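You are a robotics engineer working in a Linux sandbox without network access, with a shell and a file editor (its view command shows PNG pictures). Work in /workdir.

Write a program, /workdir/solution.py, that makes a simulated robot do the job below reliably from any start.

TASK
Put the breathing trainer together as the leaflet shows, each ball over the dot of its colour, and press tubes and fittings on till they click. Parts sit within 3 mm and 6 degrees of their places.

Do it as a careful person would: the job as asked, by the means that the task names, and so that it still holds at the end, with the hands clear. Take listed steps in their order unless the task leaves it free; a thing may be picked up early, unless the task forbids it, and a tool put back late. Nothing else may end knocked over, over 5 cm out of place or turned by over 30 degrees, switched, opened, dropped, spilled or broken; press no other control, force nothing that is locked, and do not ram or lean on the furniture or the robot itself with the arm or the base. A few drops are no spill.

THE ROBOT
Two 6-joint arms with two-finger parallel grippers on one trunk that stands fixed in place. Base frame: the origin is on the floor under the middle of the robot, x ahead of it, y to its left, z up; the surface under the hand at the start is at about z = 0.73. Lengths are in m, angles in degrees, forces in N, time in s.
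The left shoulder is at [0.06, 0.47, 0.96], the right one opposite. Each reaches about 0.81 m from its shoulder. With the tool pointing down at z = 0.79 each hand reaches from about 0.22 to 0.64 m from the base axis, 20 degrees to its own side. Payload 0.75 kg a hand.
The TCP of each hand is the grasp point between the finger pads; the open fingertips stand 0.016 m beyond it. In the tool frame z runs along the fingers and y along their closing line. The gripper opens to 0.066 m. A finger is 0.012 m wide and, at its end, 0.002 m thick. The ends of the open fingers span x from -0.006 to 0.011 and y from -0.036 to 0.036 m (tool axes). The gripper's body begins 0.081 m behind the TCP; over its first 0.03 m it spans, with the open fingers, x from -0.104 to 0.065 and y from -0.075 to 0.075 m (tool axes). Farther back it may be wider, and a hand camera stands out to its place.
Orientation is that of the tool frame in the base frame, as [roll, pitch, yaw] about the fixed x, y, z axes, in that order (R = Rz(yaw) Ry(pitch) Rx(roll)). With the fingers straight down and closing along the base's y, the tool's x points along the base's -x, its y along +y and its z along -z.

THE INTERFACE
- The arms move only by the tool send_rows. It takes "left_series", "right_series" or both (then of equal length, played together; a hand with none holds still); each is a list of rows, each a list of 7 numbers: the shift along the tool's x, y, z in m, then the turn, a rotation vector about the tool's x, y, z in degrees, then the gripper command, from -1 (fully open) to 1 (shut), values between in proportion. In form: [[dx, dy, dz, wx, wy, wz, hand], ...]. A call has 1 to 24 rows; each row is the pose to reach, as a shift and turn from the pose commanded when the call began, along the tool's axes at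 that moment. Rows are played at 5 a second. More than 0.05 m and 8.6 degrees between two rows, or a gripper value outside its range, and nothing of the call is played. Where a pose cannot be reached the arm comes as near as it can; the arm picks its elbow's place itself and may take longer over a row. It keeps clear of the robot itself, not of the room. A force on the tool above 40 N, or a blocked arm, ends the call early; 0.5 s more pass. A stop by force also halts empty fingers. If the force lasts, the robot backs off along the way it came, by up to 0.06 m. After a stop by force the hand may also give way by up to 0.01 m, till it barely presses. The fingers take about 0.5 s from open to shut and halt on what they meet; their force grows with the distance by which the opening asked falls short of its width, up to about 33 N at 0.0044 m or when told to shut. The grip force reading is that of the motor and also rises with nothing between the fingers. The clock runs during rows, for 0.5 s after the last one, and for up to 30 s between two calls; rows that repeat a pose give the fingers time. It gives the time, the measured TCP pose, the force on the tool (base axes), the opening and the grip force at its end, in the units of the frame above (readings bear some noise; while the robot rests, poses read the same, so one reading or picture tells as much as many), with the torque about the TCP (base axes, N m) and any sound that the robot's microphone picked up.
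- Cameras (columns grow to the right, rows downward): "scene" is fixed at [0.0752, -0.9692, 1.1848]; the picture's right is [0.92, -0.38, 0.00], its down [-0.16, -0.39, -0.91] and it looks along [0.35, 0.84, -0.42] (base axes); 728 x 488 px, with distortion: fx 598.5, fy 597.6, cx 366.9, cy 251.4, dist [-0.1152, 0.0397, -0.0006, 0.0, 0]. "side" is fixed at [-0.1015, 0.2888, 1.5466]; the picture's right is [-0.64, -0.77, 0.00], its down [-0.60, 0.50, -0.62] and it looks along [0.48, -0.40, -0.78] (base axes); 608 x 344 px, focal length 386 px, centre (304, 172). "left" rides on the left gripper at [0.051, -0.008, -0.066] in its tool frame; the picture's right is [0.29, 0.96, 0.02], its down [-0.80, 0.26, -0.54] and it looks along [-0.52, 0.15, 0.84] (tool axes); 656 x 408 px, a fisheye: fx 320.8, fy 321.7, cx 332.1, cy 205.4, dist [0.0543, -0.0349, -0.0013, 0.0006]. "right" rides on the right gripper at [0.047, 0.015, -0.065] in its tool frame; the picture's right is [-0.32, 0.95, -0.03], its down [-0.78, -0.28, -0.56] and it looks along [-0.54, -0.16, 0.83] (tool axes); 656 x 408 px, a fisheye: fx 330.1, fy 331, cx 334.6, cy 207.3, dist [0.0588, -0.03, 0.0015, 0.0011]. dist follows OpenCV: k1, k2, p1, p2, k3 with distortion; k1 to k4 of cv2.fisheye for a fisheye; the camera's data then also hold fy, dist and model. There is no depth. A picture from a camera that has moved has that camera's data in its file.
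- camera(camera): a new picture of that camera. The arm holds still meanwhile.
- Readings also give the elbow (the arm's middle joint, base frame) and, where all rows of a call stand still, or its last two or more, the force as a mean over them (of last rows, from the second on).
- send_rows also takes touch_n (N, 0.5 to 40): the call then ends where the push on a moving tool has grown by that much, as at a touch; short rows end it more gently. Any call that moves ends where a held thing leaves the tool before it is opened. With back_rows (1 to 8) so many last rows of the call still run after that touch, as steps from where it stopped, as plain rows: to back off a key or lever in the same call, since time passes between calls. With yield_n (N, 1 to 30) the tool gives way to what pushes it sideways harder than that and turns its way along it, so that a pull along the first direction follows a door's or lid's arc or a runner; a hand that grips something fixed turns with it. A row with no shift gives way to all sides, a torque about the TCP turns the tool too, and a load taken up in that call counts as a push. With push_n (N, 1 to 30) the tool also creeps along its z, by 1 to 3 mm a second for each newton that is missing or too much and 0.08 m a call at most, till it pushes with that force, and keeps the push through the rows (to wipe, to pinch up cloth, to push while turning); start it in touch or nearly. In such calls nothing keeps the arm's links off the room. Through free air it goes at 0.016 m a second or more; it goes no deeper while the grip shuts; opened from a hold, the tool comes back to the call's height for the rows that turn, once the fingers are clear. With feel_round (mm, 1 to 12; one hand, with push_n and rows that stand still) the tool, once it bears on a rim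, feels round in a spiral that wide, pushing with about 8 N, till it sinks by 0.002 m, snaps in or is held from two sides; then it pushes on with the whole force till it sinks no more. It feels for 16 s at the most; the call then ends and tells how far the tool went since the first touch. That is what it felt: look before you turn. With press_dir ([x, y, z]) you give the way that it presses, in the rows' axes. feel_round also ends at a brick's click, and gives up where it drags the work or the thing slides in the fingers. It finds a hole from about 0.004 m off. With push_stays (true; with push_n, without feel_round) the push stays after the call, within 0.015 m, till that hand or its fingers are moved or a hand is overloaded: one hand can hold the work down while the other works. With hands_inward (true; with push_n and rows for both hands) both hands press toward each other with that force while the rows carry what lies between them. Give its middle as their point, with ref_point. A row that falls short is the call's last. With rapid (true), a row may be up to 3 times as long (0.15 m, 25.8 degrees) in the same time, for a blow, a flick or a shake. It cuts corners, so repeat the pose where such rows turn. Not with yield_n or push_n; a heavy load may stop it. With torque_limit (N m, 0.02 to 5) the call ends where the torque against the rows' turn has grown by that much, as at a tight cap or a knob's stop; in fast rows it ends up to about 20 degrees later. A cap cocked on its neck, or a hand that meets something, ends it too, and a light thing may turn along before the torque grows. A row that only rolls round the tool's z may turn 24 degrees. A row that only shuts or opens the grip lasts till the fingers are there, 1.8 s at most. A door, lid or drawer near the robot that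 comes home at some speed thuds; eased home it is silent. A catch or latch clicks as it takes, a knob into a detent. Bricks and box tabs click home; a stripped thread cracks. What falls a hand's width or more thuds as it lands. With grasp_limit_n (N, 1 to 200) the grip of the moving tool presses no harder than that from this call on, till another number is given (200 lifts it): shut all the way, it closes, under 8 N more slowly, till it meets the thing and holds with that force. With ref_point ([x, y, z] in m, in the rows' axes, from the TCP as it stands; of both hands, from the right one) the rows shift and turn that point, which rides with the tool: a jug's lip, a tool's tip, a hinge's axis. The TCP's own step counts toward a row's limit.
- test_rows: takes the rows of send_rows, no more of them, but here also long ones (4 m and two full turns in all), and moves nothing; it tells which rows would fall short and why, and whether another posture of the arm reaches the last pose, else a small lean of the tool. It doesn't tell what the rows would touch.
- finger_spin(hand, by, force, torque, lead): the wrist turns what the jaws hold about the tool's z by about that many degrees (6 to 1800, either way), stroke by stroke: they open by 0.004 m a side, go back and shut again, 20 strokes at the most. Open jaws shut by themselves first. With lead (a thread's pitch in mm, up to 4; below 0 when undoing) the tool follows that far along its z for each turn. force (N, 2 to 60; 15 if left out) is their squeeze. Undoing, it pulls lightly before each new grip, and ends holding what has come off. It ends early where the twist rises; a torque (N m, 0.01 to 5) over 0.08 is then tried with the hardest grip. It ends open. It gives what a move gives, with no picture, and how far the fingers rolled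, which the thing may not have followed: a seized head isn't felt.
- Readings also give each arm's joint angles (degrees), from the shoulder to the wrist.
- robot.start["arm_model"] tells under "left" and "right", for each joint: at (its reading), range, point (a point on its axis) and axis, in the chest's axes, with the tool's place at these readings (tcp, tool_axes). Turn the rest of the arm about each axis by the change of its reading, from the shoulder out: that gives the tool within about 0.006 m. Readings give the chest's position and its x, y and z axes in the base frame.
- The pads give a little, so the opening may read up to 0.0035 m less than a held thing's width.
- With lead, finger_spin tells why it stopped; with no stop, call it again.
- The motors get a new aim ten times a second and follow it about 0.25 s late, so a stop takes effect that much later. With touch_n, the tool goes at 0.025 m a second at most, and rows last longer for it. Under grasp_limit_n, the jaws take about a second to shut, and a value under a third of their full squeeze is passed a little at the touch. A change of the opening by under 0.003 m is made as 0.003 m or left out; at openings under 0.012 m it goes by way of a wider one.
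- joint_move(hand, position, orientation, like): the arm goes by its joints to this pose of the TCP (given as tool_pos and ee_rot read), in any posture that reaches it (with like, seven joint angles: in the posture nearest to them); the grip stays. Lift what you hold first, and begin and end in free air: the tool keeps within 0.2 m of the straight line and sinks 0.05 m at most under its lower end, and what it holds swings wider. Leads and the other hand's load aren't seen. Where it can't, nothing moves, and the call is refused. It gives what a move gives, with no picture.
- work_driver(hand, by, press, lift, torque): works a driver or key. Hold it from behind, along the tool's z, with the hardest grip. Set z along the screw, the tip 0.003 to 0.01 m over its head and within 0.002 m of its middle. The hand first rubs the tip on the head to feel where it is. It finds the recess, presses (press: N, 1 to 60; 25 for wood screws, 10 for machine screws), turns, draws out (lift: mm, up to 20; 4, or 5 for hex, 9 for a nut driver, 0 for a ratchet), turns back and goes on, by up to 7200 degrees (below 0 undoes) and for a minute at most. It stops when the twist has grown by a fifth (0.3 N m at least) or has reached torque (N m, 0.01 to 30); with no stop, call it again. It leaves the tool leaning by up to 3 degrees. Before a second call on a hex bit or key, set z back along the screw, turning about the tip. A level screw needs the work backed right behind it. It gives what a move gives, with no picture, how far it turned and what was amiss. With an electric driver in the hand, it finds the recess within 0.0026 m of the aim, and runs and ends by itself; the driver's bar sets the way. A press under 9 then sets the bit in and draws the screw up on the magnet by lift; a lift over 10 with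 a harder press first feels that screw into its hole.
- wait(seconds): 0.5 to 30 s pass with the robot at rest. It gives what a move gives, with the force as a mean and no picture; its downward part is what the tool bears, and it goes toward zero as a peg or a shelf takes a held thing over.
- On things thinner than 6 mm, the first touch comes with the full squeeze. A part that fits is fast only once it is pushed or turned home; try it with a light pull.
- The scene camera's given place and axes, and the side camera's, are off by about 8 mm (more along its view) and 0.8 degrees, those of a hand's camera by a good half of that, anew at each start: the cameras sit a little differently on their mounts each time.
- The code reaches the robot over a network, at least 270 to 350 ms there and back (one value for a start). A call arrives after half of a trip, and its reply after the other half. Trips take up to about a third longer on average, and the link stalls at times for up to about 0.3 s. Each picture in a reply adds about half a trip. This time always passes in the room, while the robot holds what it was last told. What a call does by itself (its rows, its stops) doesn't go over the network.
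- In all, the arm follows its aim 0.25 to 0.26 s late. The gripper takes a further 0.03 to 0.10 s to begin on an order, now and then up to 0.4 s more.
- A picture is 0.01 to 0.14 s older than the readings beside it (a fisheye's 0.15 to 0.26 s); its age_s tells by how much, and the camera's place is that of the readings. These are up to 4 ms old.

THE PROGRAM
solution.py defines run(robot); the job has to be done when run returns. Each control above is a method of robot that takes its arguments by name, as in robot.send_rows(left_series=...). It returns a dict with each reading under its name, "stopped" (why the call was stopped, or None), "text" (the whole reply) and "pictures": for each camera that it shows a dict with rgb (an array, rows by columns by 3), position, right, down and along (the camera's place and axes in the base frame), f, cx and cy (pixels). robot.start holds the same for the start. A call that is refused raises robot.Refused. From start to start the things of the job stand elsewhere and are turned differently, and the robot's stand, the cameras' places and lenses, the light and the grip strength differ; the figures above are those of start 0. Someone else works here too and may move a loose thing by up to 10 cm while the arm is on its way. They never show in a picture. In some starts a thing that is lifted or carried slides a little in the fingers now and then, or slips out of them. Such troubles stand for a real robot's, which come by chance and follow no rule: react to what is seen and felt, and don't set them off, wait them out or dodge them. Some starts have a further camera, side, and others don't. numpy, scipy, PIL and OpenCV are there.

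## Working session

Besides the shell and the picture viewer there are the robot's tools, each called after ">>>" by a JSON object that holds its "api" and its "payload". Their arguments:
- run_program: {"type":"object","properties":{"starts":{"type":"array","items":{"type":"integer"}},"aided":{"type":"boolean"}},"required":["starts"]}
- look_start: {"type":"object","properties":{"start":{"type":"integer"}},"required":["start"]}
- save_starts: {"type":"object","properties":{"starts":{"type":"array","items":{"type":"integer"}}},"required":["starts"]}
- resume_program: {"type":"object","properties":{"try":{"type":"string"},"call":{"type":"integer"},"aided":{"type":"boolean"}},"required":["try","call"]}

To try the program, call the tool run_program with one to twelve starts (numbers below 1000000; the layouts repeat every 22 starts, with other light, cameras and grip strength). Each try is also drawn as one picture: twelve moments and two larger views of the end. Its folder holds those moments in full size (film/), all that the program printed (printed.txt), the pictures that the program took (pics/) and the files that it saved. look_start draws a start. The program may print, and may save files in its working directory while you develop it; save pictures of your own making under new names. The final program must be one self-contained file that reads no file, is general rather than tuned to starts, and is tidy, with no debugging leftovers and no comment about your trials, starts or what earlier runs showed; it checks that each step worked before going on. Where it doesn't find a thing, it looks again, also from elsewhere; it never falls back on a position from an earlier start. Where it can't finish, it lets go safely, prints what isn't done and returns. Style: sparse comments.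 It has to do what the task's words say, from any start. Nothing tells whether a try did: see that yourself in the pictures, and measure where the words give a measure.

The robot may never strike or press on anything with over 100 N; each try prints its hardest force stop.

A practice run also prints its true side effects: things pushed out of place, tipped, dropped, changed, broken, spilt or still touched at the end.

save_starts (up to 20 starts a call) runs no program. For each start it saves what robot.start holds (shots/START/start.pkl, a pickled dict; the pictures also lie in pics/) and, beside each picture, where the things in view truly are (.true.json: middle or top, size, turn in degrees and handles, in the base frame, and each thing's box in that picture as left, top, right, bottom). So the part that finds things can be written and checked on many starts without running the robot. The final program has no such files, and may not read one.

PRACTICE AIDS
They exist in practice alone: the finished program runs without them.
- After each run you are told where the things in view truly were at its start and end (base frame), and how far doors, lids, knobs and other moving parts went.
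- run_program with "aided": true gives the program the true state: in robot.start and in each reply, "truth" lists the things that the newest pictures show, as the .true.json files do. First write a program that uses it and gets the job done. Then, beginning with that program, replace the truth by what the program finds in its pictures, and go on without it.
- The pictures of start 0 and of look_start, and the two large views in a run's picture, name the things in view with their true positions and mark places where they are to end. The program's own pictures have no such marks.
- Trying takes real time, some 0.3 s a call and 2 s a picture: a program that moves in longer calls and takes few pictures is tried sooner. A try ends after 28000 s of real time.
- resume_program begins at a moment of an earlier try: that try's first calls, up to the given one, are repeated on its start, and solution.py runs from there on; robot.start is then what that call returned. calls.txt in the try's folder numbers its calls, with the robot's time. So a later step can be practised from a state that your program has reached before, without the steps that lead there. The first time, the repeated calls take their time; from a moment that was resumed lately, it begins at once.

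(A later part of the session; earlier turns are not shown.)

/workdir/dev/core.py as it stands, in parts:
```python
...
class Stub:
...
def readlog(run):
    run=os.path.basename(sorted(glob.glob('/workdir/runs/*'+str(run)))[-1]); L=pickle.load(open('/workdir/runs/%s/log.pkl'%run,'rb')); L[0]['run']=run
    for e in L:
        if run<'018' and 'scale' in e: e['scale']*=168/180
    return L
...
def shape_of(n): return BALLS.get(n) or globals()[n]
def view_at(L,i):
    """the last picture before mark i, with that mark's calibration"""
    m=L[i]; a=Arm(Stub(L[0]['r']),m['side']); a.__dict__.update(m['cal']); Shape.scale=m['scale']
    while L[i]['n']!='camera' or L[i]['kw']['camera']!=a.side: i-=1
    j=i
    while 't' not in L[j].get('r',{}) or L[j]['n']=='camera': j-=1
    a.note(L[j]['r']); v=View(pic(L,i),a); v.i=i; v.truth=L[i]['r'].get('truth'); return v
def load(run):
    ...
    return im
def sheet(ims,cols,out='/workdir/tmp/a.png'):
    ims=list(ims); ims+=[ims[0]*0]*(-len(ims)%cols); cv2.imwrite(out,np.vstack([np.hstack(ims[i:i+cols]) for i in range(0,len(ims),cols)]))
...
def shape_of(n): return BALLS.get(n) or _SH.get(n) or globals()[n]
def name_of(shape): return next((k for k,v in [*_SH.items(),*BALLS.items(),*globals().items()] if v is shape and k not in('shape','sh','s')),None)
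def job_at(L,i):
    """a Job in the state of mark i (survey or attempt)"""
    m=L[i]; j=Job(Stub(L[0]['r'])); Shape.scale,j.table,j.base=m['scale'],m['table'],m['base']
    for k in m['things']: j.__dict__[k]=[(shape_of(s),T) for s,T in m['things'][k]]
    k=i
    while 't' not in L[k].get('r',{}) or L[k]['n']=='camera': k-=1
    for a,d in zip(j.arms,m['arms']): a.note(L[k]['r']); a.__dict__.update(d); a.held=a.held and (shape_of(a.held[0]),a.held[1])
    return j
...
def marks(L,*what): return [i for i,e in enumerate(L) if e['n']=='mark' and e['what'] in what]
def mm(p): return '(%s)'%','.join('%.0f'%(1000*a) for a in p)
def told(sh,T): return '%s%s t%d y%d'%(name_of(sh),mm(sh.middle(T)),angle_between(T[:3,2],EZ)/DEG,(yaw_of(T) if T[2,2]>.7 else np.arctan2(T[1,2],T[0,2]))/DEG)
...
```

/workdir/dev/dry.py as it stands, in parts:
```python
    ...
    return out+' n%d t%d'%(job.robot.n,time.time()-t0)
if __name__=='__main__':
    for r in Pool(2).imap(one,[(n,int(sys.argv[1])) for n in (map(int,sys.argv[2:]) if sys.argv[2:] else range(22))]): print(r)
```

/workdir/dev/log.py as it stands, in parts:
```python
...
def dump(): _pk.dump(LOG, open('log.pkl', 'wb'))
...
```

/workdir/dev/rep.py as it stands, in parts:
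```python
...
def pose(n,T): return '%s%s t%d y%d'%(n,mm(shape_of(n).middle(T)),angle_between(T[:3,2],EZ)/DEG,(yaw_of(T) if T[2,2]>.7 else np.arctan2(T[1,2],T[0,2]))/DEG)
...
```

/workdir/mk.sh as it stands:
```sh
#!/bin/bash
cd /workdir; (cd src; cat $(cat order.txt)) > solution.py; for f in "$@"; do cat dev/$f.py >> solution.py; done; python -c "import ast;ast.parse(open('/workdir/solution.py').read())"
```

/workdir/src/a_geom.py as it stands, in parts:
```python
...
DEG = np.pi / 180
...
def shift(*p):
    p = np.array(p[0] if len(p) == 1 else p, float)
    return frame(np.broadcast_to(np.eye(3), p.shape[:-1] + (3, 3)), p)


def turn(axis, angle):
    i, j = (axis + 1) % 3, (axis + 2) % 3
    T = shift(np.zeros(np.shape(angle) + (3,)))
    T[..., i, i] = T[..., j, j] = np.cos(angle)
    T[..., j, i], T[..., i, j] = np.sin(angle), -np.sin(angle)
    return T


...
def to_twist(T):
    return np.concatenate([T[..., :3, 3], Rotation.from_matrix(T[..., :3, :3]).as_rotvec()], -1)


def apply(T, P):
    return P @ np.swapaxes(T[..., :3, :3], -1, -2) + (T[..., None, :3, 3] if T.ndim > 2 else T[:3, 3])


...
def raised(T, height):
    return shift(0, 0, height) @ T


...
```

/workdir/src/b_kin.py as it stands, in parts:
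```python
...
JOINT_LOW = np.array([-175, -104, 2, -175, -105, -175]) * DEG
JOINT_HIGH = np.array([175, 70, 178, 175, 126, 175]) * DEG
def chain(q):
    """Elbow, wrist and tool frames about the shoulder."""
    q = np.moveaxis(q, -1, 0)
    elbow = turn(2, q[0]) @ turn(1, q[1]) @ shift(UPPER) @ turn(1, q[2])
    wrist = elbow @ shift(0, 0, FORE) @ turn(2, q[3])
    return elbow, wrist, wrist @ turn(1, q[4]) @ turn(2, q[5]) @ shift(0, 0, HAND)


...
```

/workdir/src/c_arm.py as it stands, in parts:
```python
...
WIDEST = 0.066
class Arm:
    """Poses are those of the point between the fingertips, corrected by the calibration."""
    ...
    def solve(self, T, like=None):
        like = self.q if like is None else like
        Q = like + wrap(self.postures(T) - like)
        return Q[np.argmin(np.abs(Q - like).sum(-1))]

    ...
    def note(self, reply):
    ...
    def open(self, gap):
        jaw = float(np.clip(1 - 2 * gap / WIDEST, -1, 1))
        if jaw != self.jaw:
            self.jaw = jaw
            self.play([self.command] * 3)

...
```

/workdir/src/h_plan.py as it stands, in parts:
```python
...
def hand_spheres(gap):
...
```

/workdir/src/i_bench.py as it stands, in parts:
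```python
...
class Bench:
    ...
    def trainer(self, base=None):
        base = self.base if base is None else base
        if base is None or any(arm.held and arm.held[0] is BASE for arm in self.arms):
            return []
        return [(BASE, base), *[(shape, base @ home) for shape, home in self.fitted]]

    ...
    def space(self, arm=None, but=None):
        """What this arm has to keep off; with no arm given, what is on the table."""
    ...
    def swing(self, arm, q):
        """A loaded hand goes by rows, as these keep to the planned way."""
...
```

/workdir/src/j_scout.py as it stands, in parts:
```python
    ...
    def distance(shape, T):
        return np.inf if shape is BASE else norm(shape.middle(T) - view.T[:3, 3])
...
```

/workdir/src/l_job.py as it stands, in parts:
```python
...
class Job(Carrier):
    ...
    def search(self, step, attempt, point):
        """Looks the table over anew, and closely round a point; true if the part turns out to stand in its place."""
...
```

>>> {"api": "run_program", "payload": {"starts": [239,242,245,253,248,249,251,252,254,255], "aided": true}}

```text
start 239: the program ran to its end; ended at 925 s after 589 calls; force stops 0; side effects: none; picture: runs/022_start239/film.png
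truly, at the start (base frame, m): breathing trainer base middle [0.446, -0.083, 0.791], turned 11.0 degrees; ball seat middle [0.318, 0.256, 0.745], turned -56.0 degrees; red ball middle [0.308, 0.136, 0.746], turned 92.0 degrees; ball seat middle [0.414, 0.254, 0.745], turned 43.0 degrees; yellow ball middle [0.296, 0.029, 0.746], turned 72.0 degrees; ball seat middle [0.432, 0.05, 0.751], turned 148.0 degrees; green ball middle [0.471, 0.155, 0.752], turned -157.0 degrees; clear tube middle [0.555, 0.174, 0.788], turned 34.0 degrees; clear tube middle [0.545, 0.112, 0.788], turned -48.0 degrees; clear tube middle [0.662, 0.216, 0.751], turned -124.0 degrees; trainer head middle [0.482, -0.38, 0.752], turned 46.0 degrees; round filter middle [0.43, -0.268, 0.758], turned -30.0 degrees; ribbed neck middle [0.276, -0.217, 0.745], turned 20.0 degrees; flat mouthpiece middle [0.296, -0.441, 0.743], turned -108.0 degrees; white tube board middle [0.46, 0.127, 0.741], turned -100.0 degrees; muslin cloth middle [0.596, 0.359, 0.756], its own corners [[0.618, 0.366, 0.735], [0.573, 0.25, 0.735], [0.665, 0.307, 0.735], [0.607, 0.484, 0.735]], 25% lying open
truly, at the end (base frame, m): breathing trainer base middle [0.357, -0.063, 0.791], turned 29.0 degrees; red ball middle [0.326, -0.058, 0.782], turned -36.0 degrees; ball seat middle [0.402, -0.015, 0.762], turned 160.0 degrees; yellow ball middle [0.364, -0.036, 0.782], turned -165.0 degrees; ball seat middle [0.364, -0.036, 0.762], turned 148.0 degrees; green ball middle [0.402, -0.015, 0.782], turned 103.0 degrees; clear tube middle [0.364, -0.037, 0.8], turned -88.0 degrees; clear tube middle [0.326, -0.058, 0.8], turned -138.0 degrees; clear tube middle [0.402, -0.015, 0.8], turned -27.0 degrees; trainer head middle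 [0.347, -0.046, 0.851], turned 30.0 degrees; round filter middle [0.32, -0.114, 0.778], turned -61.0 degrees; ribbed neck middle [0.32, -0.114, 0.818], turned -46.0 degrees; flat mouthpiece middle [0.32, -0.113, 0.863], turned -149.0 degrees; filter cap middle [0.505, -0.595, 0.753], turned -92.0 degrees; felt filter middle [0.507, -0.533, 0.751], turned -92.0 degrees; jet cone middle [0.568, -0.536, 0.759], turned -92.0 degrees
The trainer is put together.

start 242: the program ran to its end; ended at 1237 s after 759 calls; force stops 0; side effects: none; picture: runs/022_start242/film.png
truly, at the start (base frame, m): breathing trainer base middle [0.386, -0.19, 0.785], turned -176.0 degrees; ball seat middle [0.427, 0.028, 0.745], turned 6.0 degrees; red ball middle [0.373, 0.015, 0.746], turned -85.0 degrees; ball seat middle [0.275, 0.154, 0.74], turned -77.0 degrees; yellow ball middle [0.261, -0.069, 0.741], turned 150.0 degrees; ball seat middle [0.362, -0.075, 0.74], turned -167.0 degrees; green ball middle [0.499, 0.118, 0.746], turned 168.0 degrees; clear tube middle [0.45, 0.146, 0.748], turned -24.0 degrees; clear tube middle [0.384, 0.095, 0.751], turned -126.0 degrees; clear tube middle [0.586, 0.101, 0.745], turned -60.0 degrees; trainer head middle [0.424, -0.453, 0.746], turned 118.0 degrees; round filter middle [0.294, -0.449, 0.753], turned 65.0 degrees; ribbed neck middle [0.243, -0.498, 0.745], turned -163.0 degrees; flat mouthpiece middle [0.369, -0.499, 0.744], turned -28.0 degrees; white tube board middle [0.414, 0.038, 0.736], turned -94.0 degrees; grey fittings board middle [0.371, -0.443, 0.736], turned -88.0 degrees
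truly, at the end (base frame, m): breathing trainer base middle [0.33, -0.169, 0.785], turned 20.0 degrees; ball seat middle [0.341, -0.145, 0.757], turned 161.0 degrees; red ball middle [0.301, -0.16, 0.776], turned 121.0 degrees; ball seat middle [0.382, -0.13, 0.757], turned -13.0 degrees; yellow ball middle [0.341, -0.145, 0.776], turned -163.0 degrees; ball seat middle [0.301, -0.16, 0.757], turned -58.0 degrees; green ball middle [0.382, -0.13, 0.776], turned -149.0 degrees; clear tube middle [0.301, -0.16, 0.793], turned 77.0 degrees; clear tube middle [0.381, -0.13, 0.793], turned 83.0 degrees; clear tube middle [0.341, -0.145, 0.793], turned 80.0 degrees; trainer head middle [0.324, -0.152, 0.844], turned 21.0 degrees; round filter middle [0.287, -0.213, 0.772], turned -80.0 degrees; ribbed neck middle [0.287, -0.213, 0.811], turned -22.0 degrees; flat mouthpiece middle [0.287, -0.213, 0.855], turned -159.0 degrees; grey fittings board middle [0.371, -0.443, 0.736], turned -88.0 degrees; felt filter middle [0.433, -0.673, 0.746], turned -84.0 degrees
The trainer is put together.

start 245: the program ran to its end; ended at 1280 s after 763 calls; force stops 1, the hardest at 68 N; side effects: none; picture: runs/022_start245/film.png
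truly, at the start (base frame, m): breathing trainer base middle [0.418, -0.069, 0.785], turned 171.0 degrees; ball seat middle [0.42, 0.168, 0.746], turned -87.0 degrees; red ball middle [0.409, 0.236, 0.741], turned -117.0 degrees; ball seat middle [0.484, 0.188, 0.746], turned -76.0 degrees; yellow ball middle [0.36, 0.063, 0.747], turned 55.0 degrees; ball seat middle [0.463, 0.023, 0.74], turned -38.0 degrees; green ball middle [0.33, 0.136, 0.741], turned -149.0 degrees; clear tube middle [0.449, 0.132, 0.751], turned 24.0 degrees; clear tube middle [0.553, 0.138, 0.782], turned -30.0 degrees; clear tube middle [0.644, 0.211, 0.746], turned -19.0 degrees; trainer head middle [0.531, -0.302, 0.747], turned 106.0 degrees; round filter middle [0.392, -0.38, 0.753], turned 166.0 degrees; ribbed neck middle [0.432, -0.462, 0.743], turned -161.0 degrees; flat mouthpiece middle [0.375, -0.247, 0.738], turned 113.0 degrees; white tube board middle [0.469, 0.132, 0.736], turned -86.0 degrees; grey fittings board middle [0.501, -0.358, 0.736], turned -96.0 degrees
truly, at the end (base frame, m): breathing trainer base middle [0.41, -0.072, 0.785], turned 58.0 degrees; ball seat middle [0.404, -0.047, 0.757], turned -75.0 degrees; red ball middle [0.381, -0.083, 0.776], turned 73.0 degrees; ball seat middle [0.427, -0.011, 0.757], turned -63.0 degrees; yellow ball middle [0.404, -0.047, 0.776], turned -3.0 degrees; ball seat middle [0.381, -0.083, 0.757], turned -37.0 degrees; green ball middle [0.427, -0.011, 0.776], turned -63.0 degrees; clear tube middle [0.404, -0.046, 0.793], turned 61.0 degrees; clear tube middle [0.382, -0.083, 0.793], turned -44.0 degrees; clear tube middle [0.427, -0.01, 0.793], turned 118.0 degrees; trainer head middle [0.394, -0.062, 0.844], turned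 58.0 degrees; round filter middle [0.403, -0.133, 0.772], turned -137.0 degrees; ribbed neck middle [0.403, -0.133, 0.812], turned -97.0 degrees; flat mouthpiece middle [0.403, -0.133, 0.855], turned 59.0 degrees; felt filter middle [0.583, -0.582, 0.746], turned -73.0 degrees; grey fittings board middle [0.501, -0.358, 0.736], turned -96.0 degrees
The trainer is put together.

start 253: the program ran to its end; ended at 876 s after 577 calls; force stops 0; side effects: none; picture: runs/022_start253/film.png
truly, at the start (base frame, m): breathing trainer base middle [0.503, -0.129, 0.791], turned 104.0 degrees; ball seat middle [0.428, 0.201, 0.745], turned 16.0 degrees; red ball middle [0.507, 0.137, 0.751], turned -12.0 degrees; ball seat middle [0.412, 0.065, 0.75], turned 146.0 degrees; yellow ball middle [0.35, -0.01, 0.751], turned -131.0 degrees; ball seat middle [0.442, 0.005, 0.75], turned -34.0 degrees; green ball middle [0.303, 0.14, 0.746], turned -156.0 degrees; clear tube middle [0.632, 0.096, 0.75], turned 133.0 degrees; clear tube middle [0.474, 0.082, 0.756], turned 129.0 degrees; clear tube middle [0.645, 0.036, 0.75], turned 162.0 degrees; trainer head middle [0.531, -0.418, 0.751], turned -79.0 degrees; round filter middle [0.435, -0.281, 0.752], turned 88.0 degrees; ribbed neck middle [0.431, -0.426, 0.751], turned 89.0 degrees; flat mouthpiece middle [0.524, -0.281, 0.749], turned 70.0 degrees; grey fittings board middle [0.498, -0.386, 0.74], turned -69.0 degrees; white tube board middle [0.452, 0.083, 0.741], turned -86.0 degrees
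truly, at the end (base frame, m): breathing trainer base middle [0.416, -0.108, 0.791], turned 28.0 degrees; ball seat middle [0.424, -0.082, 0.762], turned 61.0 degrees; red ball middle [0.507, 0.137, 0.751], turned -12.0 degrees; ball seat middle [0.463, -0.061, 0.762], turned -140.0 degrees; yellow ball middle [0.35, -0.01, 0.751], turned -131.0 degrees; ball seat middle [0.385, -0.102, 0.762], turned 135.0 degrees; green ball middle [0.303, 0.14, 0.746], turned -156.0 degrees; clear tube middle [0.424, -0.082, 0.799], turned -72.0 degrees; clear tube middle [0.385, -0.102, 0.799], turned 138.0 degrees; clear tube middle [0.646, 0.036, 0.75], turned 161.0 degrees; trainer head middle [0.531, -0.418, 0.751], turned -79.0 degrees; round filter middle [0.435, -0.281, 0.752], turned 88.0 degrees; ribbed neck middle [0.431, -0.426, 0.751], turned 89.0 degrees; flat mouthpiece middle [0.524, -0.281, 0.749], turned 70.0 degrees; grey fittings board middle [0.498, -0.386, 0.74], turned -69.0 degrees; knurled air nozzle middle [0.591, -0.619, 0.755], turned -121.0 degrees
Not done: tube for the green ball, red ball, yellow ball, green ball, head, filter, neck, mouthpiece, final check (no hand can get at the part).

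start 248: the program ran to its end; ended at 974 s after 568 calls; force stops 0; side effects: none; picture: runs/022_start248/film.png
truly, at the start (base frame, m): breathing trainer base middle [0.484, -0.077, 0.777], turned -51.0 degrees; ball seat middle [0.385, 0.223, 0.738], turned 129.0 degrees; red ball middle [0.444, 0.138, 0.739], turned -78.0 degrees; ball seat middle [0.326, 0.249, 0.732], turned 78.0 degrees; yellow ball middle [0.351, 0.104, 0.739], turned 16.0 degrees; ball seat middle [0.458, 0.071, 0.738], turned 132.0 degrees; green ball middle [0.336, 0.174, 0.739], turned -107.0 degrees; clear tube middle [0.473, 0.265, 0.738], turned 93.0 degrees; clear tube middle [0.502, 0.162, 0.743], turned -147.0 degrees; clear tube middle [0.645, 0.197, 0.738], turned -164.0 degrees; trainer head middle [0.355, -0.4, 0.738], turned 82.0 degrees; round filter middle [0.28, -0.282, 0.745], turned -141.0 degrees; ribbed neck middle [0.463, -0.247, 0.738], turned -114.0 degrees; flat mouthpiece middle [0.303, -0.379, 0.736], turned 154.0 degrees; white tube board middle [0.458, 0.137, 0.728], turned -93.0 degrees; grey fittings board middle [0.389, -0.312, 0.728], turned -110.0 degrees
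truly, at the end (base frame, m): breathing trainer base middle [0.374, -0.052, 0.777], turned 31.0 degrees; ball seat middle [0.344, -0.049, 0.749], turned 177.0 degrees; red ball middle [0.344, -0.049, 0.769], turned 126.0 degrees; ball seat middle [0.381, -0.027, 0.749], turned -11.0 degrees; yellow ball middle [0.381, -0.027, 0.769], turned 13.0 degrees; ball seat middle [0.418, -0.005, 0.749], turned 72.0 degrees; green ball middle [0.418, -0.005, 0.769], turned 102.0 degrees; clear tube middle [0.418, -0.004, 0.786], turned 106.0 degrees; clear tube middle [0.343, -0.048, 0.786], turned 61.0 degrees; clear tube middle [0.381, -0.026, 0.786], turned 59.0 degrees; trainer head middle [0.364, -0.036, 0.837], turned 31.0 degrees; round filter middle [0.339, -0.103, 0.764], turned -155.0 degrees; ribbed neck middle [0.339, -0.103, 0.804], turned -139.0 degrees; flat mouthpiece middle [0.339, -0.103, 0.848], turned -149.0 degrees; filter cap middle [0.477, -0.585, 0.741], turned -99.0 degrees; felt filter middle [0.488, -0.52, 0.737], turned -99.0 degrees
The trainer is put together.

start 249: the program ran to its end; ended at 1531 s after 951 calls; force stops 0; side effects: none; picture: runs/022_start249/film.png
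truly, at the start (base frame, m): breathing trainer base middle [0.384, -0.198, 0.79], turned 115.0 degrees; ball seat middle [0.474, 0.108, 0.748], turned -124.0 degrees; red ball middle [0.307, 0.152, 0.749], turned -163.0 degrees; ball seat middle [0.543, 0.074, 0.748], turned -174.0 degrees; yellow ball middle [0.437, -0.004, 0.749], turned 124.0 degrees; ball seat middle [0.402, -0.044, 0.748], turned -48.0 degrees; green ball middle [0.304, 0.081, 0.749], turned 85.0 degrees; clear tube middle [0.589, -0.023, 0.748], turned 131.0 degrees; clear tube middle [0.451, 0.046, 0.754], turned -73.0 degrees; clear tube middle [0.489, -0.046, 0.787], turned -123.0 degrees; trainer head middle [0.41, -0.511, 0.749], turned -151.0 degrees; round filter middle [0.256, -0.4, 0.756], turned 138.0 degrees; ribbed neck middle [0.239, -0.327, 0.748], turned 0.0 degrees; flat mouthpiece middle [0.276, -0.344, 0.746], turned -34.0 degrees; breathing trainer leaflet middle [0.666, -0.271, 0.863], turned -88.0 degrees; grey fittings board middle [0.365, -0.418, 0.737], turned -90.0 degrees
truly, at the end (base frame, m): breathing trainer base middle [0.342, -0.152, 0.79], turned 20.0 degrees; ball seat middle [0.355, -0.126, 0.76], turned -76.0 degrees; red ball middle [0.312, -0.142, 0.781], turned -67.0 degrees; ball seat middle [0.398, -0.111, 0.76], turned 124.0 degrees; yellow ball middle [0.355, -0.126, 0.781], turned -38.0 degrees; ball seat middle [0.312, -0.142, 0.76], turned 152.0 degrees; green ball middle [0.398, -0.111, 0.781], turned 125.0 degrees; clear tube middle [0.398, -0.111, 0.799], turned 172.0 degrees; clear tube middle [0.355, -0.126, 0.799], turned -61.0 degrees; clear tube middle [0.311, -0.142, 0.799], turned 78.0 degrees; trainer head middle [0.336, -0.133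, 0.854], turned 20.0 degrees; round filter middle [0.295, -0.199, 0.776], turned 160.0 degrees; ribbed neck middle [0.295, -0.199, 0.819], turned -5.0 degrees; flat mouthpiece middle [0.295, -0.199, 0.866], turned -160.0 degrees; grey fittings board middle [0.365, -0.418, 0.737], turned -90.0 degrees; felt filter middle [0.51, -0.706, 0.747], turned -70.0 degrees
The trainer is put together.

start 251: the program ran to its end; ended at 964 s after 591 calls; force stops 0; side effects: none; picture: runs/022_start251/film.png
truly, at the start (base frame, m): breathing trainer base middle [0.401, -0.032, 0.793], turned 35.0 degrees; ball seat middle [0.391, 0.252, 0.751], turned 44.0 degrees; red ball middle [0.303, 0.302, 0.746], turned -158.0 degrees; ball seat middle [0.361, 0.288, 0.749], turned -140.0 degrees; yellow ball middle [0.414, 0.181, 0.752], turned -113.0 degrees; ball seat middle [0.384, 0.151, 0.751], turned -117.0 degrees; green ball middle [0.432, 0.153, 0.752], turned -162.0 degrees; clear tube middle [0.472, 0.246, 0.757], turned -37.0 degrees; clear tube middle [0.553, 0.253, 0.757], turned -18.0 degrees; clear tube middle [0.536, 0.131, 0.757], turned 66.0 degrees; trainer head middle [0.409, -0.302, 0.752], turned 76.0 degrees; round filter middle [0.315, -0.182, 0.759], turned 68.0 degrees; ribbed neck middle [0.27, -0.302, 0.752], turned -12.0 degrees; flat mouthpiece middle [0.262, -0.225, 0.749], turned -163.0 degrees; grey fittings board middle [0.386, -0.273, 0.741], turned -98.0 degrees; white tube board middle [0.421, 0.176, 0.741], turned -93.0 degrees
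truly, at the end (base frame, m): breathing trainer base middle [0.401, -0.032, 0.793], turned 35.0 degrees; ball seat middle [0.405, -0.005, 0.763], turned -86.0 degrees; red ball middle [0.369, -0.031, 0.784], turned 56.0 degrees; ball seat middle [0.369, -0.031, 0.763], turned 28.0 degrees; yellow ball middle [0.405, -0.005, 0.784], turned 3.0 degrees; ball seat middle [0.442, 0.021, 0.763], turned 172.0 degrees; green ball middle [0.442, 0.021, 0.784], turned 64.0 degrees; clear tube middle [0.368, -0.031, 0.802], turned 56.0 degrees; clear tube middle [0.405, -0.005, 0.802], turned 77.0 degrees; clear tube middle [0.442, 0.021, 0.802], turned 99.0 degrees; trainer head middle [0.389, -0.016, 0.855], turned 36.0 degrees; round filter middle [0.368, -0.089, 0.779], turned 102.0 degrees; ribbed neck middle [0.368, -0.089, 0.821], turned 158.0 degrees; flat mouthpiece middle [0.368, -0.089, 0.867], turned -147.0 degrees; filter cap middle [0.473, -0.571, 0.753], turned -104.0 degrees; felt filter middle [0.488, -0.509, 0.751], turned -104.0 degrees
The trainer is put together.

start 252: the program ran to its end; ended at 977 s after 581 calls; force stops 0; side effects: none; picture: runs/022_start252/film.png
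truly, at the start (base frame, m): breathing trainer base middle [0.505, -0.009, 0.791], turned -176.0 degrees; ball seat middle [0.52, 0.256, 0.75], turned -94.0 degrees; red ball middle [0.4, 0.154, 0.751], turned 138.0 degrees; ball seat middle [0.343, 0.272, 0.75], turned -17.0 degrees; yellow ball middle [0.478, 0.217, 0.751], turned 108.0 degrees; ball seat middle [0.466, 0.109, 0.75], turned 119.0 degrees; green ball middle [0.426, 0.203, 0.751], turned -141.0 degrees; clear tube middle [0.566, 0.284, 0.756], turned -162.0 degrees; clear tube middle [0.411, 0.293, 0.756], turned -165.0 degrees; clear tube middle [0.575, 0.147, 0.756], turned 173.0 degrees; trainer head middle [0.472, -0.312, 0.751], turned -32.0 degrees; round filter middle [0.311, -0.3, 0.758], turned -166.0 degrees; ribbed neck middle [0.427, -0.354, 0.75], turned -126.0 degrees; flat mouthpiece middle [0.325, -0.391, 0.748], turned 29.0 degrees; white tube board middle [0.455, 0.202, 0.74], turned -89.0 degrees; grey fittings board middle [0.419, -0.3, 0.739], turned -80.0 degrees
truly, at the end (base frame, m): breathing trainer base middle [0.365, -0.04, 0.791], turned 68.0 degrees; ball seat middle [0.354, -0.015, 0.761], turned 138.0 degrees; red ball middle [0.337, -0.057, 0.782], turned -109.0 degrees; ball seat middle [0.337, -0.057, 0.762], turned 6.0 degrees; yellow ball middle [0.354, -0.015, 0.782], turned -20.0 degrees; ball seat middle [0.37, 0.028, 0.761], turned -98.0 degrees; green ball middle [0.37, 0.028, 0.782], turned -5.0 degrees; clear tube middle [0.354, -0.014, 0.8], turned 52.0 degrees; clear tube middle [0.337, -0.056, 0.8], turned 41.0 degrees; clear tube middle [0.371, 0.028, 0.8], turned 42.0 degrees; trainer head middle [0.347, -0.032, 0.853], turned 68.0 degrees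; round filter middle [0.369, -0.105, 0.777], turned -127.0 degrees; ribbed neck middle [0.369, -0.105, 0.819], turned -7.0 degrees; flat mouthpiece middle [0.369, -0.105, 0.865], turned 70.0 degrees; filter cap middle [0.583, -0.509, 0.752], turned -96.0 degrees; knurled air nozzle middle [0.576, -0.574, 0.753], turned -96.0 degrees
The trainer is put together.

start 254: the program ran to its end; ended at 1119 s after 662 calls; force stops 0; side effects: none; picture: runs/022_start254/film.png
truly, at the start (base frame, m): breathing trainer base middle [0.36, -0.169, 0.781], turned -102.0 degrees; ball seat middle [0.315, 0.183, 0.734], turned 63.0 degrees; red ball middle [0.241, -0.055, 0.741], turned -60.0 degrees; ball seat middle [0.384, 0.064, 0.74], turned -51.0 degrees; yellow ball middle [0.468, 0.112, 0.741], turned 170.0 degrees; ball seat middle [0.364, -0.018, 0.74], turned 38.0 degrees; green ball middle [0.371, 0.163, 0.735], turned -124.0 degrees; clear tube middle [0.328, 0.079, 0.746], turned -16.0 degrees; clear tube middle [0.441, 0.032, 0.778], turned 148.0 degrees; clear tube middle [0.552, 0.098, 0.74], turned -96.0 degrees; trainer head middle [0.413, -0.436, 0.741], turned 108.0 degrees; round filter middle [0.279, -0.426, 0.748], turned 37.0 degrees; ribbed neck middle [0.337, -0.449, 0.741], turned 163.0 degrees; flat mouthpiece middle [0.217, -0.411, 0.736], turned -62.0 degrees; white tube board middle [0.354, 0.036, 0.731], turned -92.0 degrees; grey fittings board middle [0.358, -0.418, 0.73], turned -99.0 degrees
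truly, at the end (base frame, m): breathing trainer base middle [0.32, -0.153, 0.781], turned 20.0 degrees; ball seat middle [0.373, -0.113, 0.752], turned 142.0 degrees; red ball middle [0.29, -0.144, 0.772], turned 42.0 degrees; ball seat middle [0.332, -0.128, 0.752], turned 150.0 degrees; yellow ball middle [0.332, -0.128, 0.772], turned 156.0 degrees; ball seat middle [0.29, -0.144, 0.752], turned -121.0 degrees; green ball middle [0.373, -0.113, 0.772], turned 73.0 degrees; clear tube middle [0.29, -0.143, 0.79], turned -29.0 degrees; clear tube middle [0.332, -0.128, 0.79], turned -56.0 degrees; clear tube middle [0.374, -0.113, 0.79], turned 78.0 degrees; trainer head middle [0.313, -0.135, 0.842], turned 20.0 degrees; round filter middle [0.275, -0.198, 0.768], turned 26.0 degrees; ribbed neck middle [0.275, -0.198, 0.809], turned -13.0 degrees; flat mouthpiece middle [0.275, -0.198, 0.855], turned -160.0 degrees; filter cap middle [0.484, -0.637, 0.742], turned -129.0 degrees; felt filter middle [0.524, -0.588, 0.74], turned -129.0 degrees
The trainer is put together.

start 255: the program ran to its end; ended at 1033 s after 643 calls; force stops 0; side effects: none; picture: runs/022_start255/film.png
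truly, at the start (base frame, m): breathing trainer base middle [0.439, -0.139, 0.783], turned 179.0 degrees; ball seat middle [0.553, 0.115, 0.744], turned 67.0 degrees; red ball middle [0.391, 0.118, 0.745], turned -146.0 degrees; ball seat middle [0.32, 0.19, 0.744], turned 96.0 degrees; yellow ball middle [0.545, 0.172, 0.745], turned -171.0 degrees; ball seat middle [0.385, 0.036, 0.744], turned -150.0 degrees; green ball middle [0.333, 0.077, 0.745], turned 46.0 degrees; clear tube middle [0.406, 0.204, 0.749], turned -65.0 degrees; clear tube middle [0.445, 0.119, 0.749], turned 25.0 degrees; clear tube middle [0.49, -0.068, 0.744], turned 68.0 degrees; trainer head middle [0.445, -0.466, 0.744], turned 51.0 degrees; round filter middle [0.237, -0.282, 0.748], turned 173.0 degrees; ribbed neck middle [0.334, -0.341, 0.744], turned -114.0 degrees; flat mouthpiece middle [0.376, -0.306, 0.742], turned 87.0 degrees; grey fittings board middle [0.374, -0.372, 0.734], turned -92.0 degrees; breathing trainer leaflet middle [0.695, -0.191, 0.861], turned -94.0 degrees
truly, at the end (base frame, m): breathing trainer base middle [0.339, -0.078, 0.783], turned 39.0 degrees; ball seat middle [0.375, -0.025, 0.755], turned 77.0 degrees; red ball middle [0.309, -0.079, 0.775], turned 118.0 degrees; ball seat middle [0.342, -0.051, 0.755], turned -95.0 degrees; yellow ball middle [0.342, -0.051, 0.775], turned 105.0 degrees; ball seat middle [0.309, -0.079, 0.755], turned -21.0 degrees; green ball middle [0.375, -0.025, 0.775], turned 132.0 degrees; clear tube middle [0.309, -0.079, 0.792], turned 43.0 degrees; clear tube middle [0.342, -0.052, 0.792], turned 58.0 degrees; clear tube middle [0.376, -0.024, 0.792], turned 69.0 degrees; trainer head middle [0.328, -0.063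, 0.843], turned 39.0 degrees; round filter middle [0.312, -0.134, 0.77], turned 93.0 degrees; ribbed neck middle [0.312, -0.134, 0.81], turned -16.0 degrees; flat mouthpiece middle [0.312, -0.133, 0.854], turned -139.0 degrees; felt filter middle [0.425, -0.64, 0.745], turned -79.0 degrees; jet cone middle [0.489, -0.628, 0.754], turned -79.0 degrees
The trainer is put together.
```

```bash
cd /workdir; rm -rf src_old7; cp -r src src_old7; cd dev; for s in 239 242 245 253 248 249 251 252 254 255; do echo == $s; python rep.py 022_start$s stuck,aside | grep -v "changed by as much" | cut -c1-170 | head -14; done
```

```text
== 239
== 242
682 attempt filter 1 the part is no longer there ['fetch', 'pick', 'sight_part']
784 REFUSED it found no way there; nothing moved
794 attempt neck 1 something is in the way of the fingers ['fetch', 'pick']
847 REFUSED it found no way there; nothing moved
857 attempt neck 2 something is in the way of the fingers ['fetch', 'pick']
925 aside 1.3
982 stuck 0 NECK [-0.4 -1.  12.7] lean 57
== 245
109 STOPPED stopped in row 10 (right hand): the held thing left the tool; the commanded pose is now th
110 note the part slipped out of the fingers
931 aside 1.7
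937 STOPPED stopped in row 14 (right hand): the force on the tool passed its limit at 68 N (the readin
947 attempt mouthpiece 1 the part is no longer there ['fetch', 'pick', 'sight_part']
== 253
369 aside 0.8
446 attempt tube for the green ball 1 no hand can get at the part ['fetch']
490 attempt tube for the green ball 2 no hand can get at the part ['fetch']
533 attempt tube for the green ball 3 no hand can get at the part ['fetch']
576 attempt tube for the green ball 4 no hand can get at the part ['fetch']
619 attempt tube for the green ball 5 no hand can get at the part ['fetch']
662 attempt tube for the green ball 6 no hand can get at the part ['fetch']
705 attempt tube for the green ball 7 no hand can get at the part ['fetch']
== 248
== 249
300 attempt tube for the red ball 1 the part is no longer there ['fetch', 'pick', 'sight_part']
485 attempt tube for the green ball 1 something is in the way of the fingers ['fetch', 'pick']
547 attempt tube for the green ball 2 something is in the way of the fingers ['fetch', 'pick']
608 attempt tube for the green ball 3 something is in the way of the fingers ['fetch', 'pick']
677 aside 1.5
697 attempt tube for the green ball 4 the part is no longer there ['fetch', 'pick', 'sight_part']
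1017 attempt filter 1 the part is no longer there ['fetch', 'pick', 'sight_part']
1127 aside 1.2
1221 aside 1.5
== 251
776 aside 2.0
== 252
== 254
801 attempt mouthpiece 1 something is in the way of the fingers ['fetch', 'pick']
842 REFUSED it found no way there; nothing moved
872 aside 2.0
== 255
354 STOPPED stopped in row 6 (left hand): the held thing left the tool; the commanded pose is now the 
355 attempt tube for the yellow ball 1 the part slipped out of the fingers ['fetch', 'pick', 'rise', 'glide', 'play', 'check_grip']
```

```bash
cd /workdir/dev; python rep.py 022_start245 marks,truth,calls 915 948 | cut -c1-200; python - <<'E'
from core import *
L=readlog('022_start245'); print(L[937]['r']['stopped']); a=view_at(L,max(i for i in marks(L,'held') if i<937)).arm
for i in range(926,944):
    e=L[i]
    if 't' in e.get('r',{}) and e['n']!='camera': a.note(e['r']); print(i,e['n'],(a.q/DEG).round(),mm(a.pose()[:3,3]),a.pose()[:3,2],len(e['kw'].get('right_series',[])))
j=job_at(L,max(i for i in marks(L,'attempt') if i<937)); print([told(*t) for t in j.fixtures+j.trainer()[:1]+j.loose])
E
```

```text
916 sight r MOUTHPIECE 0.72 62.0 [-0.7 -0.2  0.6] [ 0.  -0.9  0.4] MOUTHPIECE(377,-246,737) t96 y22
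917    send_rows r (384,-235,823) gap 41.5 [-3.6 -3.   0. ] 
918    joint_move r (368,-250,785) gap 41.5 [0.7 1.8 0.7] 
921 sight r MOUTHPIECE 0.70 62.0 [-0.  -0.4 -0.1] [ 0.1 -1.4  0.4] MOUTHPIECE(377,-247,737) t95 y22
922    send_rows r (368,-252,770) gap 41.5 [0.2 0.5 1.4] 
923    send_rows r (368,-252,752) gap 41.5 [-3.  -1.9  2.4] 
924 down [-0.  -0.6 -1. ] lean 15
925    send_rows r (369,-250,752) gap 19.2 [-1.6 -1.4  0.2] 
926 shut 19.2
927   TRUTH send_rows mouthpiece(375,-246,778) t97 y114
927    send_rows r (369,-249,791) gap 19.2 [ 0.9  0.8 -2.5] 
930 held r MOUTHPIECE 0.49 0.49 [0.6 0.1 0.2] [-0.4  1.6 -0.7] 
931 aside 1.7
932   TRUTH send_rows mouthpiece(408,-321,781) t97 y-180
932    send_rows r (407,-330,793) gap 19.2 [ 3.1  1.  -2.3] 
933    joint_move r (407,-330,793) gap 19.2 [ 3.9  2.4 -2.4] 
936 held r MOUTHPIECE 0.55 0.5 [ 0.3  0.3 -0.6] [-89.    1.3 -13.3] 
937   TRUTH send_rows mouthpiece(406,-313,776) t99 y-152
937    send_rows r (399,-329,784) gap 19.2 [-1.3  0.1  6.8] 
937 STOPPED stopped in row 14 (right hand): the force on the tool passed its limit at 68 N (the readin
938   TRUTH send_rows mouthpiece(407,-312,779) t100 y-149
938    send_rows r (399,-328,787) gap 19.2 [ 0.9 -0.3  2. ] 
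938 STOPPED stopped in row 2 (right hand): the force on the tool changed by as much as was asked; the 
939   TRUTH send_rows mouthpiece(434,-315,744) t96 y-116
939    send_rows r (399,-328,787) gap 39.2 [-0.8 -0.7  0.6] 
940    send_rows r (398,-326,856) gap 39.2 [ 0.7  1.6 -4. ] 
941 choose 1.5
942    joint_move r (406,-294,812) gap 39.2 [-2.4 -1.3  1.5] 
943    send_rows r (407,-294,812) gap 66.0 [-3.1 -1.3  2.2] 
946 sight r MOUTHPIECE 0.13 90.0 [12.3  7.3  0.1] [0.2 0.2 0.7] MOUTHPIECE(422,-313,744) t96 y90
947 attempt mouthpiece 1 the part is no longer there ['fetch', 'pick', 'sight_part']
948    joint_move r (400,-113,990) gap 66.0 [ 0.8  0.5 -2.7] 
stopped in row 14 (right hand): the force on the tool passed its limit at 68 N (the readings are from after the stop); the commanded pose is now the measured one
927 send_rows [35. 32. 99.  0. 65. 15.] (365,-251,773) [-0.21 -0.17 -0.96] 7
928 wait [35. 32. 99.  0. 65. 15.] (365,-251,773) [-0.21 -0.17 -0.96] 0
932 send_rows [ 29.  27. 109. -16.  54. -48.] (410,-333,776) [ 0.01 -0.27 -0.96] 13
933 joint_move [ 29.  27. 109. -16.  54. -48.] (410,-333,776) [ 0.01 -0.27 -0.96] 0
934 wait [ 29.  27. 109. -16.  54. -48.] (410,-333,776) [ 0.01 -0.27 -0.96] 0
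937 send_rows [  50.   42.  139. -118.   74.   80.] (413,-326,774) [ 0.94 -0.18 -0.31] 20
938 send_rows [  50.   43.  139. -118.   76.   80.] (414,-325,778) [ 0.94 -0.17 -0.28] 7
939 send_rows [  51.   43.  139. -118.   76.   80.] (413,-325,778) [ 0.94 -0.17 -0.28] 3
940 send_rows [  51.   25.  144. -115.   70.   69.] (413,-323,848) [ 0.94 -0.16 -0.29] 10
942 joint_move [ 37.  32.  98. -21.  70. 140.] (409,-295,794) [ 0.   -0.46 -0.89] 0
943 send_rows [ 37.  32.  97. -21.  70. 140.] (410,-295,794) [-0.   -0.45 -0.89] 3
['B0(471,133,734) t0 y3', 'B1(503,-356,735) t0 y-6', 'LEAFLET(757,-91,862) t59 y178', 'BASE(409,-71,784) t0 y59', 'MOUTHPIECE(378,-246,737) t97 y22']
```

```bash
cd /workdir/dev; cat > cl.py <<'E'
# python cl.py RUN lo hi : calls with joints and reply notes
from core import *
L=readlog(sys.argv[1]); lo,hi=map(int,sys.argv[2:4]); j=job_at(L,max(i for i in marks(L,'attempt','survey') if i<=lo))
for i in range(lo,hi):
    e=L[i]; kw=e.get('kw',{}); s=kw.get('hand') or ('left' if 'left_series' in kw else 'right' if 'right_series' in kw else None)
    if 'refused' in e: print(i,'refused')
    elif s:
        a=j.arms[s=='right']; a.note(e['r']); T=a.pose(); sp=hand_spheres(a.gap)
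        near=sorted((float(sh.distance(apply(inv(P)@T,sp[:,:3]))[k]-sp[k,3]),name_of(sh) or 'STAND',mm(sp[k,:3])) for sh,P in j.space().things for k in [np.argmin(sh.distance(apply(inv(P)@T,sp[:,:3]))-sp[:,3])])[:2]
        print(i,e['n'][:4],s[0],(a.q/DEG).round().astype(int),mm(T[:3,3]),a.force,' '.join('%s %.0f%s'%(n,d*1e3,p) for d,n,p in near),[l[:170] for l in e['r']['text'].split('\n') if len(l)>75 and 'chest' not in l])
    elif e['n']=='mark' and e['what'] in('down','sight'): print(i,e['what'],mm(e['T'][:3,3]) if e['what']=='down' else told(shape_of(e['shape']),e['T']))
E
python cl.py 022_start242 778 794; python cl.py 022_start254 786 802; python cl.py 022_start254 841 845
```

```text
778 join r [ -8  -4 147  -1  43 156] (253,-503,809) [ 2.8  0.1 -2.1] STAND 39(-19,-46,-40) NECK 53(5,-27,0) []
779 send r [ -8  -4 147  -1  43 157] (253,-504,809) [ 1.7 -0.2 -1.1] STAND 38(-19,-52,-40) NECK 55(5,-33,0) []
782 sight NECK(240,-503,745) t103 y-164
783 send r [ -8  -4 147  -2  43 157] (253,-504,809) [ 2.5  0.2 -2.1] STAND 41(-19,-37,-40) NECK 50(5,-18,0) []
784 refused
785 send r [ -8  -1 151  -2  35 157] (244,-503,785) [1.2 0.1 1.8] STAND 24(-24,-43,-52) NECK 31(5,-18,0) ["right hand out of reach, approached as far as the arm can: row 4 (row 4: the arm would meet the robot's body; short by 0.01 m and 0.0 degrees)"]
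788 sight NECK(240,-503,746) t104 y-164
789 send r [ -8   0 151  -2  35 157] (244,-503,784) [1.6 0.  1.9] STAND 24(-24,-43,-52) NECK 30(5,-18,0) ["right hand out of reach, approached as far as the arm can: row 1 (row 1: the arm would meet the robot's body; short by 0.004 m and 0.0 degrees)"]
790 send r [ -8   0 151  -2  35 157] (244,-503,784) [1.9 0.4 2.2] STAND 24(-24,-43,-52) NECK 30(5,-18,0) []
791 send r [ -8   0 151  -2  35 157] (243,-503,783) [0.6 0.3 1.4] STAND 23(-24,-43,-52) NECK 29(5,-18,0) []
792 send r [ -8   1 151  -3  34 158] (242,-503,780) [-1.1 -0.1  1.3] STAND 21(-27,-48,-62) NECK 27(5,-18,0) ["right hand out of reach, approached as far as the arm can: row 2 (row 2: the arm would meet the robot's body; short by 0.005 m and 0.0 degrees)"]
793 down (237,-503,741)
786 join l [ 11 -11  97   0  86   0] (381,537,1076) [3.8 0.1 0.5] STAND 299(5,34,0) B0 505(5,-34,0) []
787 join r [ 21  11 120  24  73  95] (281,-292,867) [ 3.7  1.2 -1.7] STAND 82(-5,-19,0) NECK 83(5,19,0) []
788 join r [ 15   7 140   5  51 156] (244,-403,793) [ 4.1  1.2 -1.9] STAND 32(-19,-36,-40) MOUTHPIECE 43(5,17,0) []
789 send r [ 15   7 140   5  51 156] (244,-405,793) [ 2.4  0.4 -1.7] STAND 25(-16,-47,-30) MOUTHPIECE 49(5,33,0) []
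792 sight MOUTHPIECE(218,-411,738) t107 y-149
793 send r [ 15   7 140   5  51 156] (244,-405,793) [ 1.9  0.4 -1.1] STAND 30(-19,-40,-40) MOUTHPIECE 44(5,21,0) []
794 join r [ 15   8 146   7  41 153] (229,-405,771) [1.6 0.4 1.3] STAND 8(-24,-46,-52) MOUTHPIECE 21(5,21,0) []
797 sight MOUTHPIECE(218,-411,738) t107 y-150
798 send r [ 16  11 147   8  36 153] (229,-404,757) [ 1.4 -0.2  1. ] STAND 4(-27,-51,-62) MOUTHPIECE 12(5,21,0) []
799 send r [ 16  12 147   8  36 153] (229,-404,755) [ 0.9 -0.3  1.5] STAND 3(-27,-51,-62) MOUTHPIECE 11(5,21,0) ["right hand out of reach, approached as far as the arm can: row 2 (row 2: the arm would meet the robot's body; short by 0.011 m and 0.0 degrees)"]
800 down (229,-404,739)
842 refused
843 send r [ 76 -59 151 -20  91  -3] (143,-432,950) [-0.8  1.1  1.1] STAND 104(-5,34,0) MOUTHPIECE 216(-5,33,0) ["right hand out of reach, approached as far as the arm can: row 18 (row 18: the arm would meet the robot's body; short by 0.014 m and 3.0 degrees)"]
```

```bash
cd /workdir && cat > dev/x9.py <<'E'
def run(robot):
    import pickle
    a = Arm(robot, 'right'); rng = np.random.default_rng(0); out = []
    Arm(robot, 'left').swing(Arm(robot, 'left').rest)
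    a.swing(a.rest * [0, 1, 1, 1, 1, 1]); C = a.shoulder @ chain(a.command)[2]
    while len(out) < 700:
        if len(out) < 450:
            T = shift(rng.uniform(0.17, 0.3), rng.uniform(-0.56, -0.15), 0.74) @ turn(2, rng.uniform(0, 6.3)) @ turn(1, np.pi + rng.uniform(0, 0.7)) @ turn(2, rng.uniform(0, 6.3))
            path = [a.solve(raised(T, h), a.q) for h in np.linspace(0.18, 0, 10)]
        else:
            q = rng.uniform([-30, -70, 90, -60, 40, -170], [90, 20, 175, 60, 110, 170]) * DEG; path = [q]; T = a.pose(q)
            if norm((T - a.shoulder)[:2, 3]) > 0.2 or T[2, 3] < 0.85: continue
        path = np.r_[np.linspace(a.command, path[0], 26 - len(path))[1:-1], path]
        if not np.isfinite(path).all() or (path < JOINT_LOW).any() or (path > JOINT_HIGH).any() or np.abs(np.diff(path, axis=0)).max() > 0.5: continue
        rows = to_twist(inv(C) @ a.shoulder @ chain(path)[2])
        try: r = robot.test_rows(right_series=np.c_[rows[:, :3], rows[:, 3:] / DEG, -np.ones(len(rows))].tolist())
        except robot.Refused as e: print(e); r = dict(text='refused')
        out.append((path, r['text']))
    pickle.dump(out, open('body.pkl', 'wb'))
    for p, t in out[:5]: print(t[:500])
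E
./mk.sh x9
```

```text
(no output)
```

>>> {"api": "run_program", "payload": {"starts": [242], "aided": true}}

```text
start 242: the program ran to its end; ended at 260 s after 702 calls; force stops 0; side effects: none; picture: runs/023_start242/film.png
truly, at the start (base frame, m): breathing trainer base middle [0.386, -0.19, 0.785], turned -176.0 degrees; ball seat middle [0.427, 0.028, 0.745], turned 6.0 degrees; red ball middle [0.373, 0.015, 0.746], turned -85.0 degrees; ball seat middle [0.275, 0.154, 0.74], turned -77.0 degrees; yellow ball middle [0.261, -0.069, 0.741], turned 150.0 degrees; ball seat middle [0.362, -0.075, 0.74], turned -167.0 degrees; green ball middle [0.499, 0.118, 0.746], turned 168.0 degrees; clear tube middle [0.45, 0.146, 0.748], turned -24.0 degrees; clear tube middle [0.384, 0.095, 0.751], turned -126.0 degrees; clear tube middle [0.586, 0.101, 0.745], turned -60.0 degrees; trainer head middle [0.424, -0.453, 0.746], turned 118.0 degrees; round filter middle [0.294, -0.449, 0.753], turned 65.0 degrees; ribbed neck middle [0.243, -0.498, 0.745], turned -163.0 degrees; flat mouthpiece middle [0.369, -0.499, 0.744], turned -28.0 degrees; white tube board middle [0.414, 0.038, 0.736], turned -94.0 degrees; grey fittings board middle [0.371, -0.443, 0.736], turned -88.0 degrees
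truly, at the end (base frame, m): breathing trainer base middle [0.386, -0.19, 0.785], turned -176.0 degrees; ball seat middle [0.427, 0.028, 0.745], turned 6.0 degrees; red ball middle [0.373, 0.015, 0.746], turned -85.0 degrees; ball seat middle [0.275, 0.154, 0.74], turned -77.0 degrees; yellow ball middle [0.261, -0.069, 0.741], turned 150.0 degrees; ball seat middle [0.362, -0.075, 0.74], turned -167.0 degrees; green ball middle [0.499, 0.118, 0.746], turned 168.0 degrees; clear tube middle [0.45, 0.146, 0.748], turned -24.0 degrees; clear tube middle [0.384, 0.095, 0.751], turned -126.0 degrees; clear tube middle [0.586, 0.101, 0.745], turned -60.0 degrees; trainer head middle [0.424, -0.453, 0.746], turned 118.0 degrees; round filter middle [0.294, -0.449, 0.753], turned 65.0 degrees; ribbed neck middle [0.243, -0.498, 0.745], turned -163.0 degrees; flat mouthpiece middle [0.369, -0.499, 0.744], turned -28.0 degrees; grey fittings board middle [0.371, -0.443, 0.736], turned -88.0 degrees; felt filter middle [0.433, -0.673, 0.746], turned -84.0 degrees
every row is in reach
every row is in reach
every row is in reach
right hand would fall short: row 20, 21, 22, 23, 24 (row 20: the arm would meet the robot's body; short by 0.021 m and 0.0 degrees; no clear posture reaches the last pose from here)
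right hand would fall short: row 17, 18, 19, 20, 21, 22, 23, 24 (row 17: the arm would meet the robot's body; short by 0.013 m and 0.0 degrees; no clear posture reaches the last pose from here)
```

```bash
cd /workdir/dev && cat > t38.py <<'E'
from core import *
import re,collections
D=pickle.load(open('/workdir/runs/023_start242/body.pkl','rb')); a=Arm(Stub(readlog('022_start242')[0]['r']),'right')
print(collections.Counter(re.sub(r'row \d+: ','',(re.findall(r'\((row \d+: [^;]*)',t) or [t[:30]])[0]) for p,t in D))
ok,bad=[],[]
for p,t in D:
    m=re.search(r'\(row (\d+): the arm would meet',t)
    if m: k=int(m[1])-1; bad.append(p[k]); ok+=list(p[max(k-4,0):k])
    elif t.startswith('every'): ok+=list(p[-5:])
ok,bad=np.array(ok),np.array(bad)
if __name__=='__main__':
    print(len(ok),len(bad)); sp=hand_spheres(WIDEST); im=np.full((700,1500,3),255,'u1')
    for Q,c in((bad,(0,0,255)),(ok,(0,170,0))):
        P=apply(a.pose(Q),sp[:,:3])
        for p,r in zip(P.reshape(-1,3),np.tile(sp[:,3],len(Q))):
            if abs(p[1]+.47)<.04: cv2.circle(im,(int(p[0]*1600),int((1.13-p[2])*1600)),int(r*1600),c,-1)
            if p[1]>-.28: cv2.circle(im,(500+int(p[0]*1600),int((1.13-p[2])*1600)),int(r*1600),c,-1)
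            if .85<p[2]<.9: cv2.circle(im,(1000+int(p[0]*1600),int((-.22-p[1])*1600)),int(r*1600),c,-1)
    for k in range(0,45,5):
        cv2.line(im,(0,k*16),(1500,k*16),(200,0,0)); cv2.putText(im,'%.2f'%(1.13-k/100),(0,k*16+12),0,.45,0); cv2.putText(im,'%.2f'%(-.22-k/100),(1000,k*16+12),0,.45,0)
        for o in(0,500,1000):
            if k<=30: cv2.line(im,(o+k*16,0),(o+k*16,700),(200,0,0))
    cv2.imwrite('/workdir/tmp/a.png',im)
E
python t38.py
```

```text
Counter({'every row is in reach': 333, "the arm would meet the robot's body": 299, 'joint 6 at its end (1 is at the shoulder)': 64, 'joint 5 at its end (1 is at the shoulder)': 4})
2861 299
```

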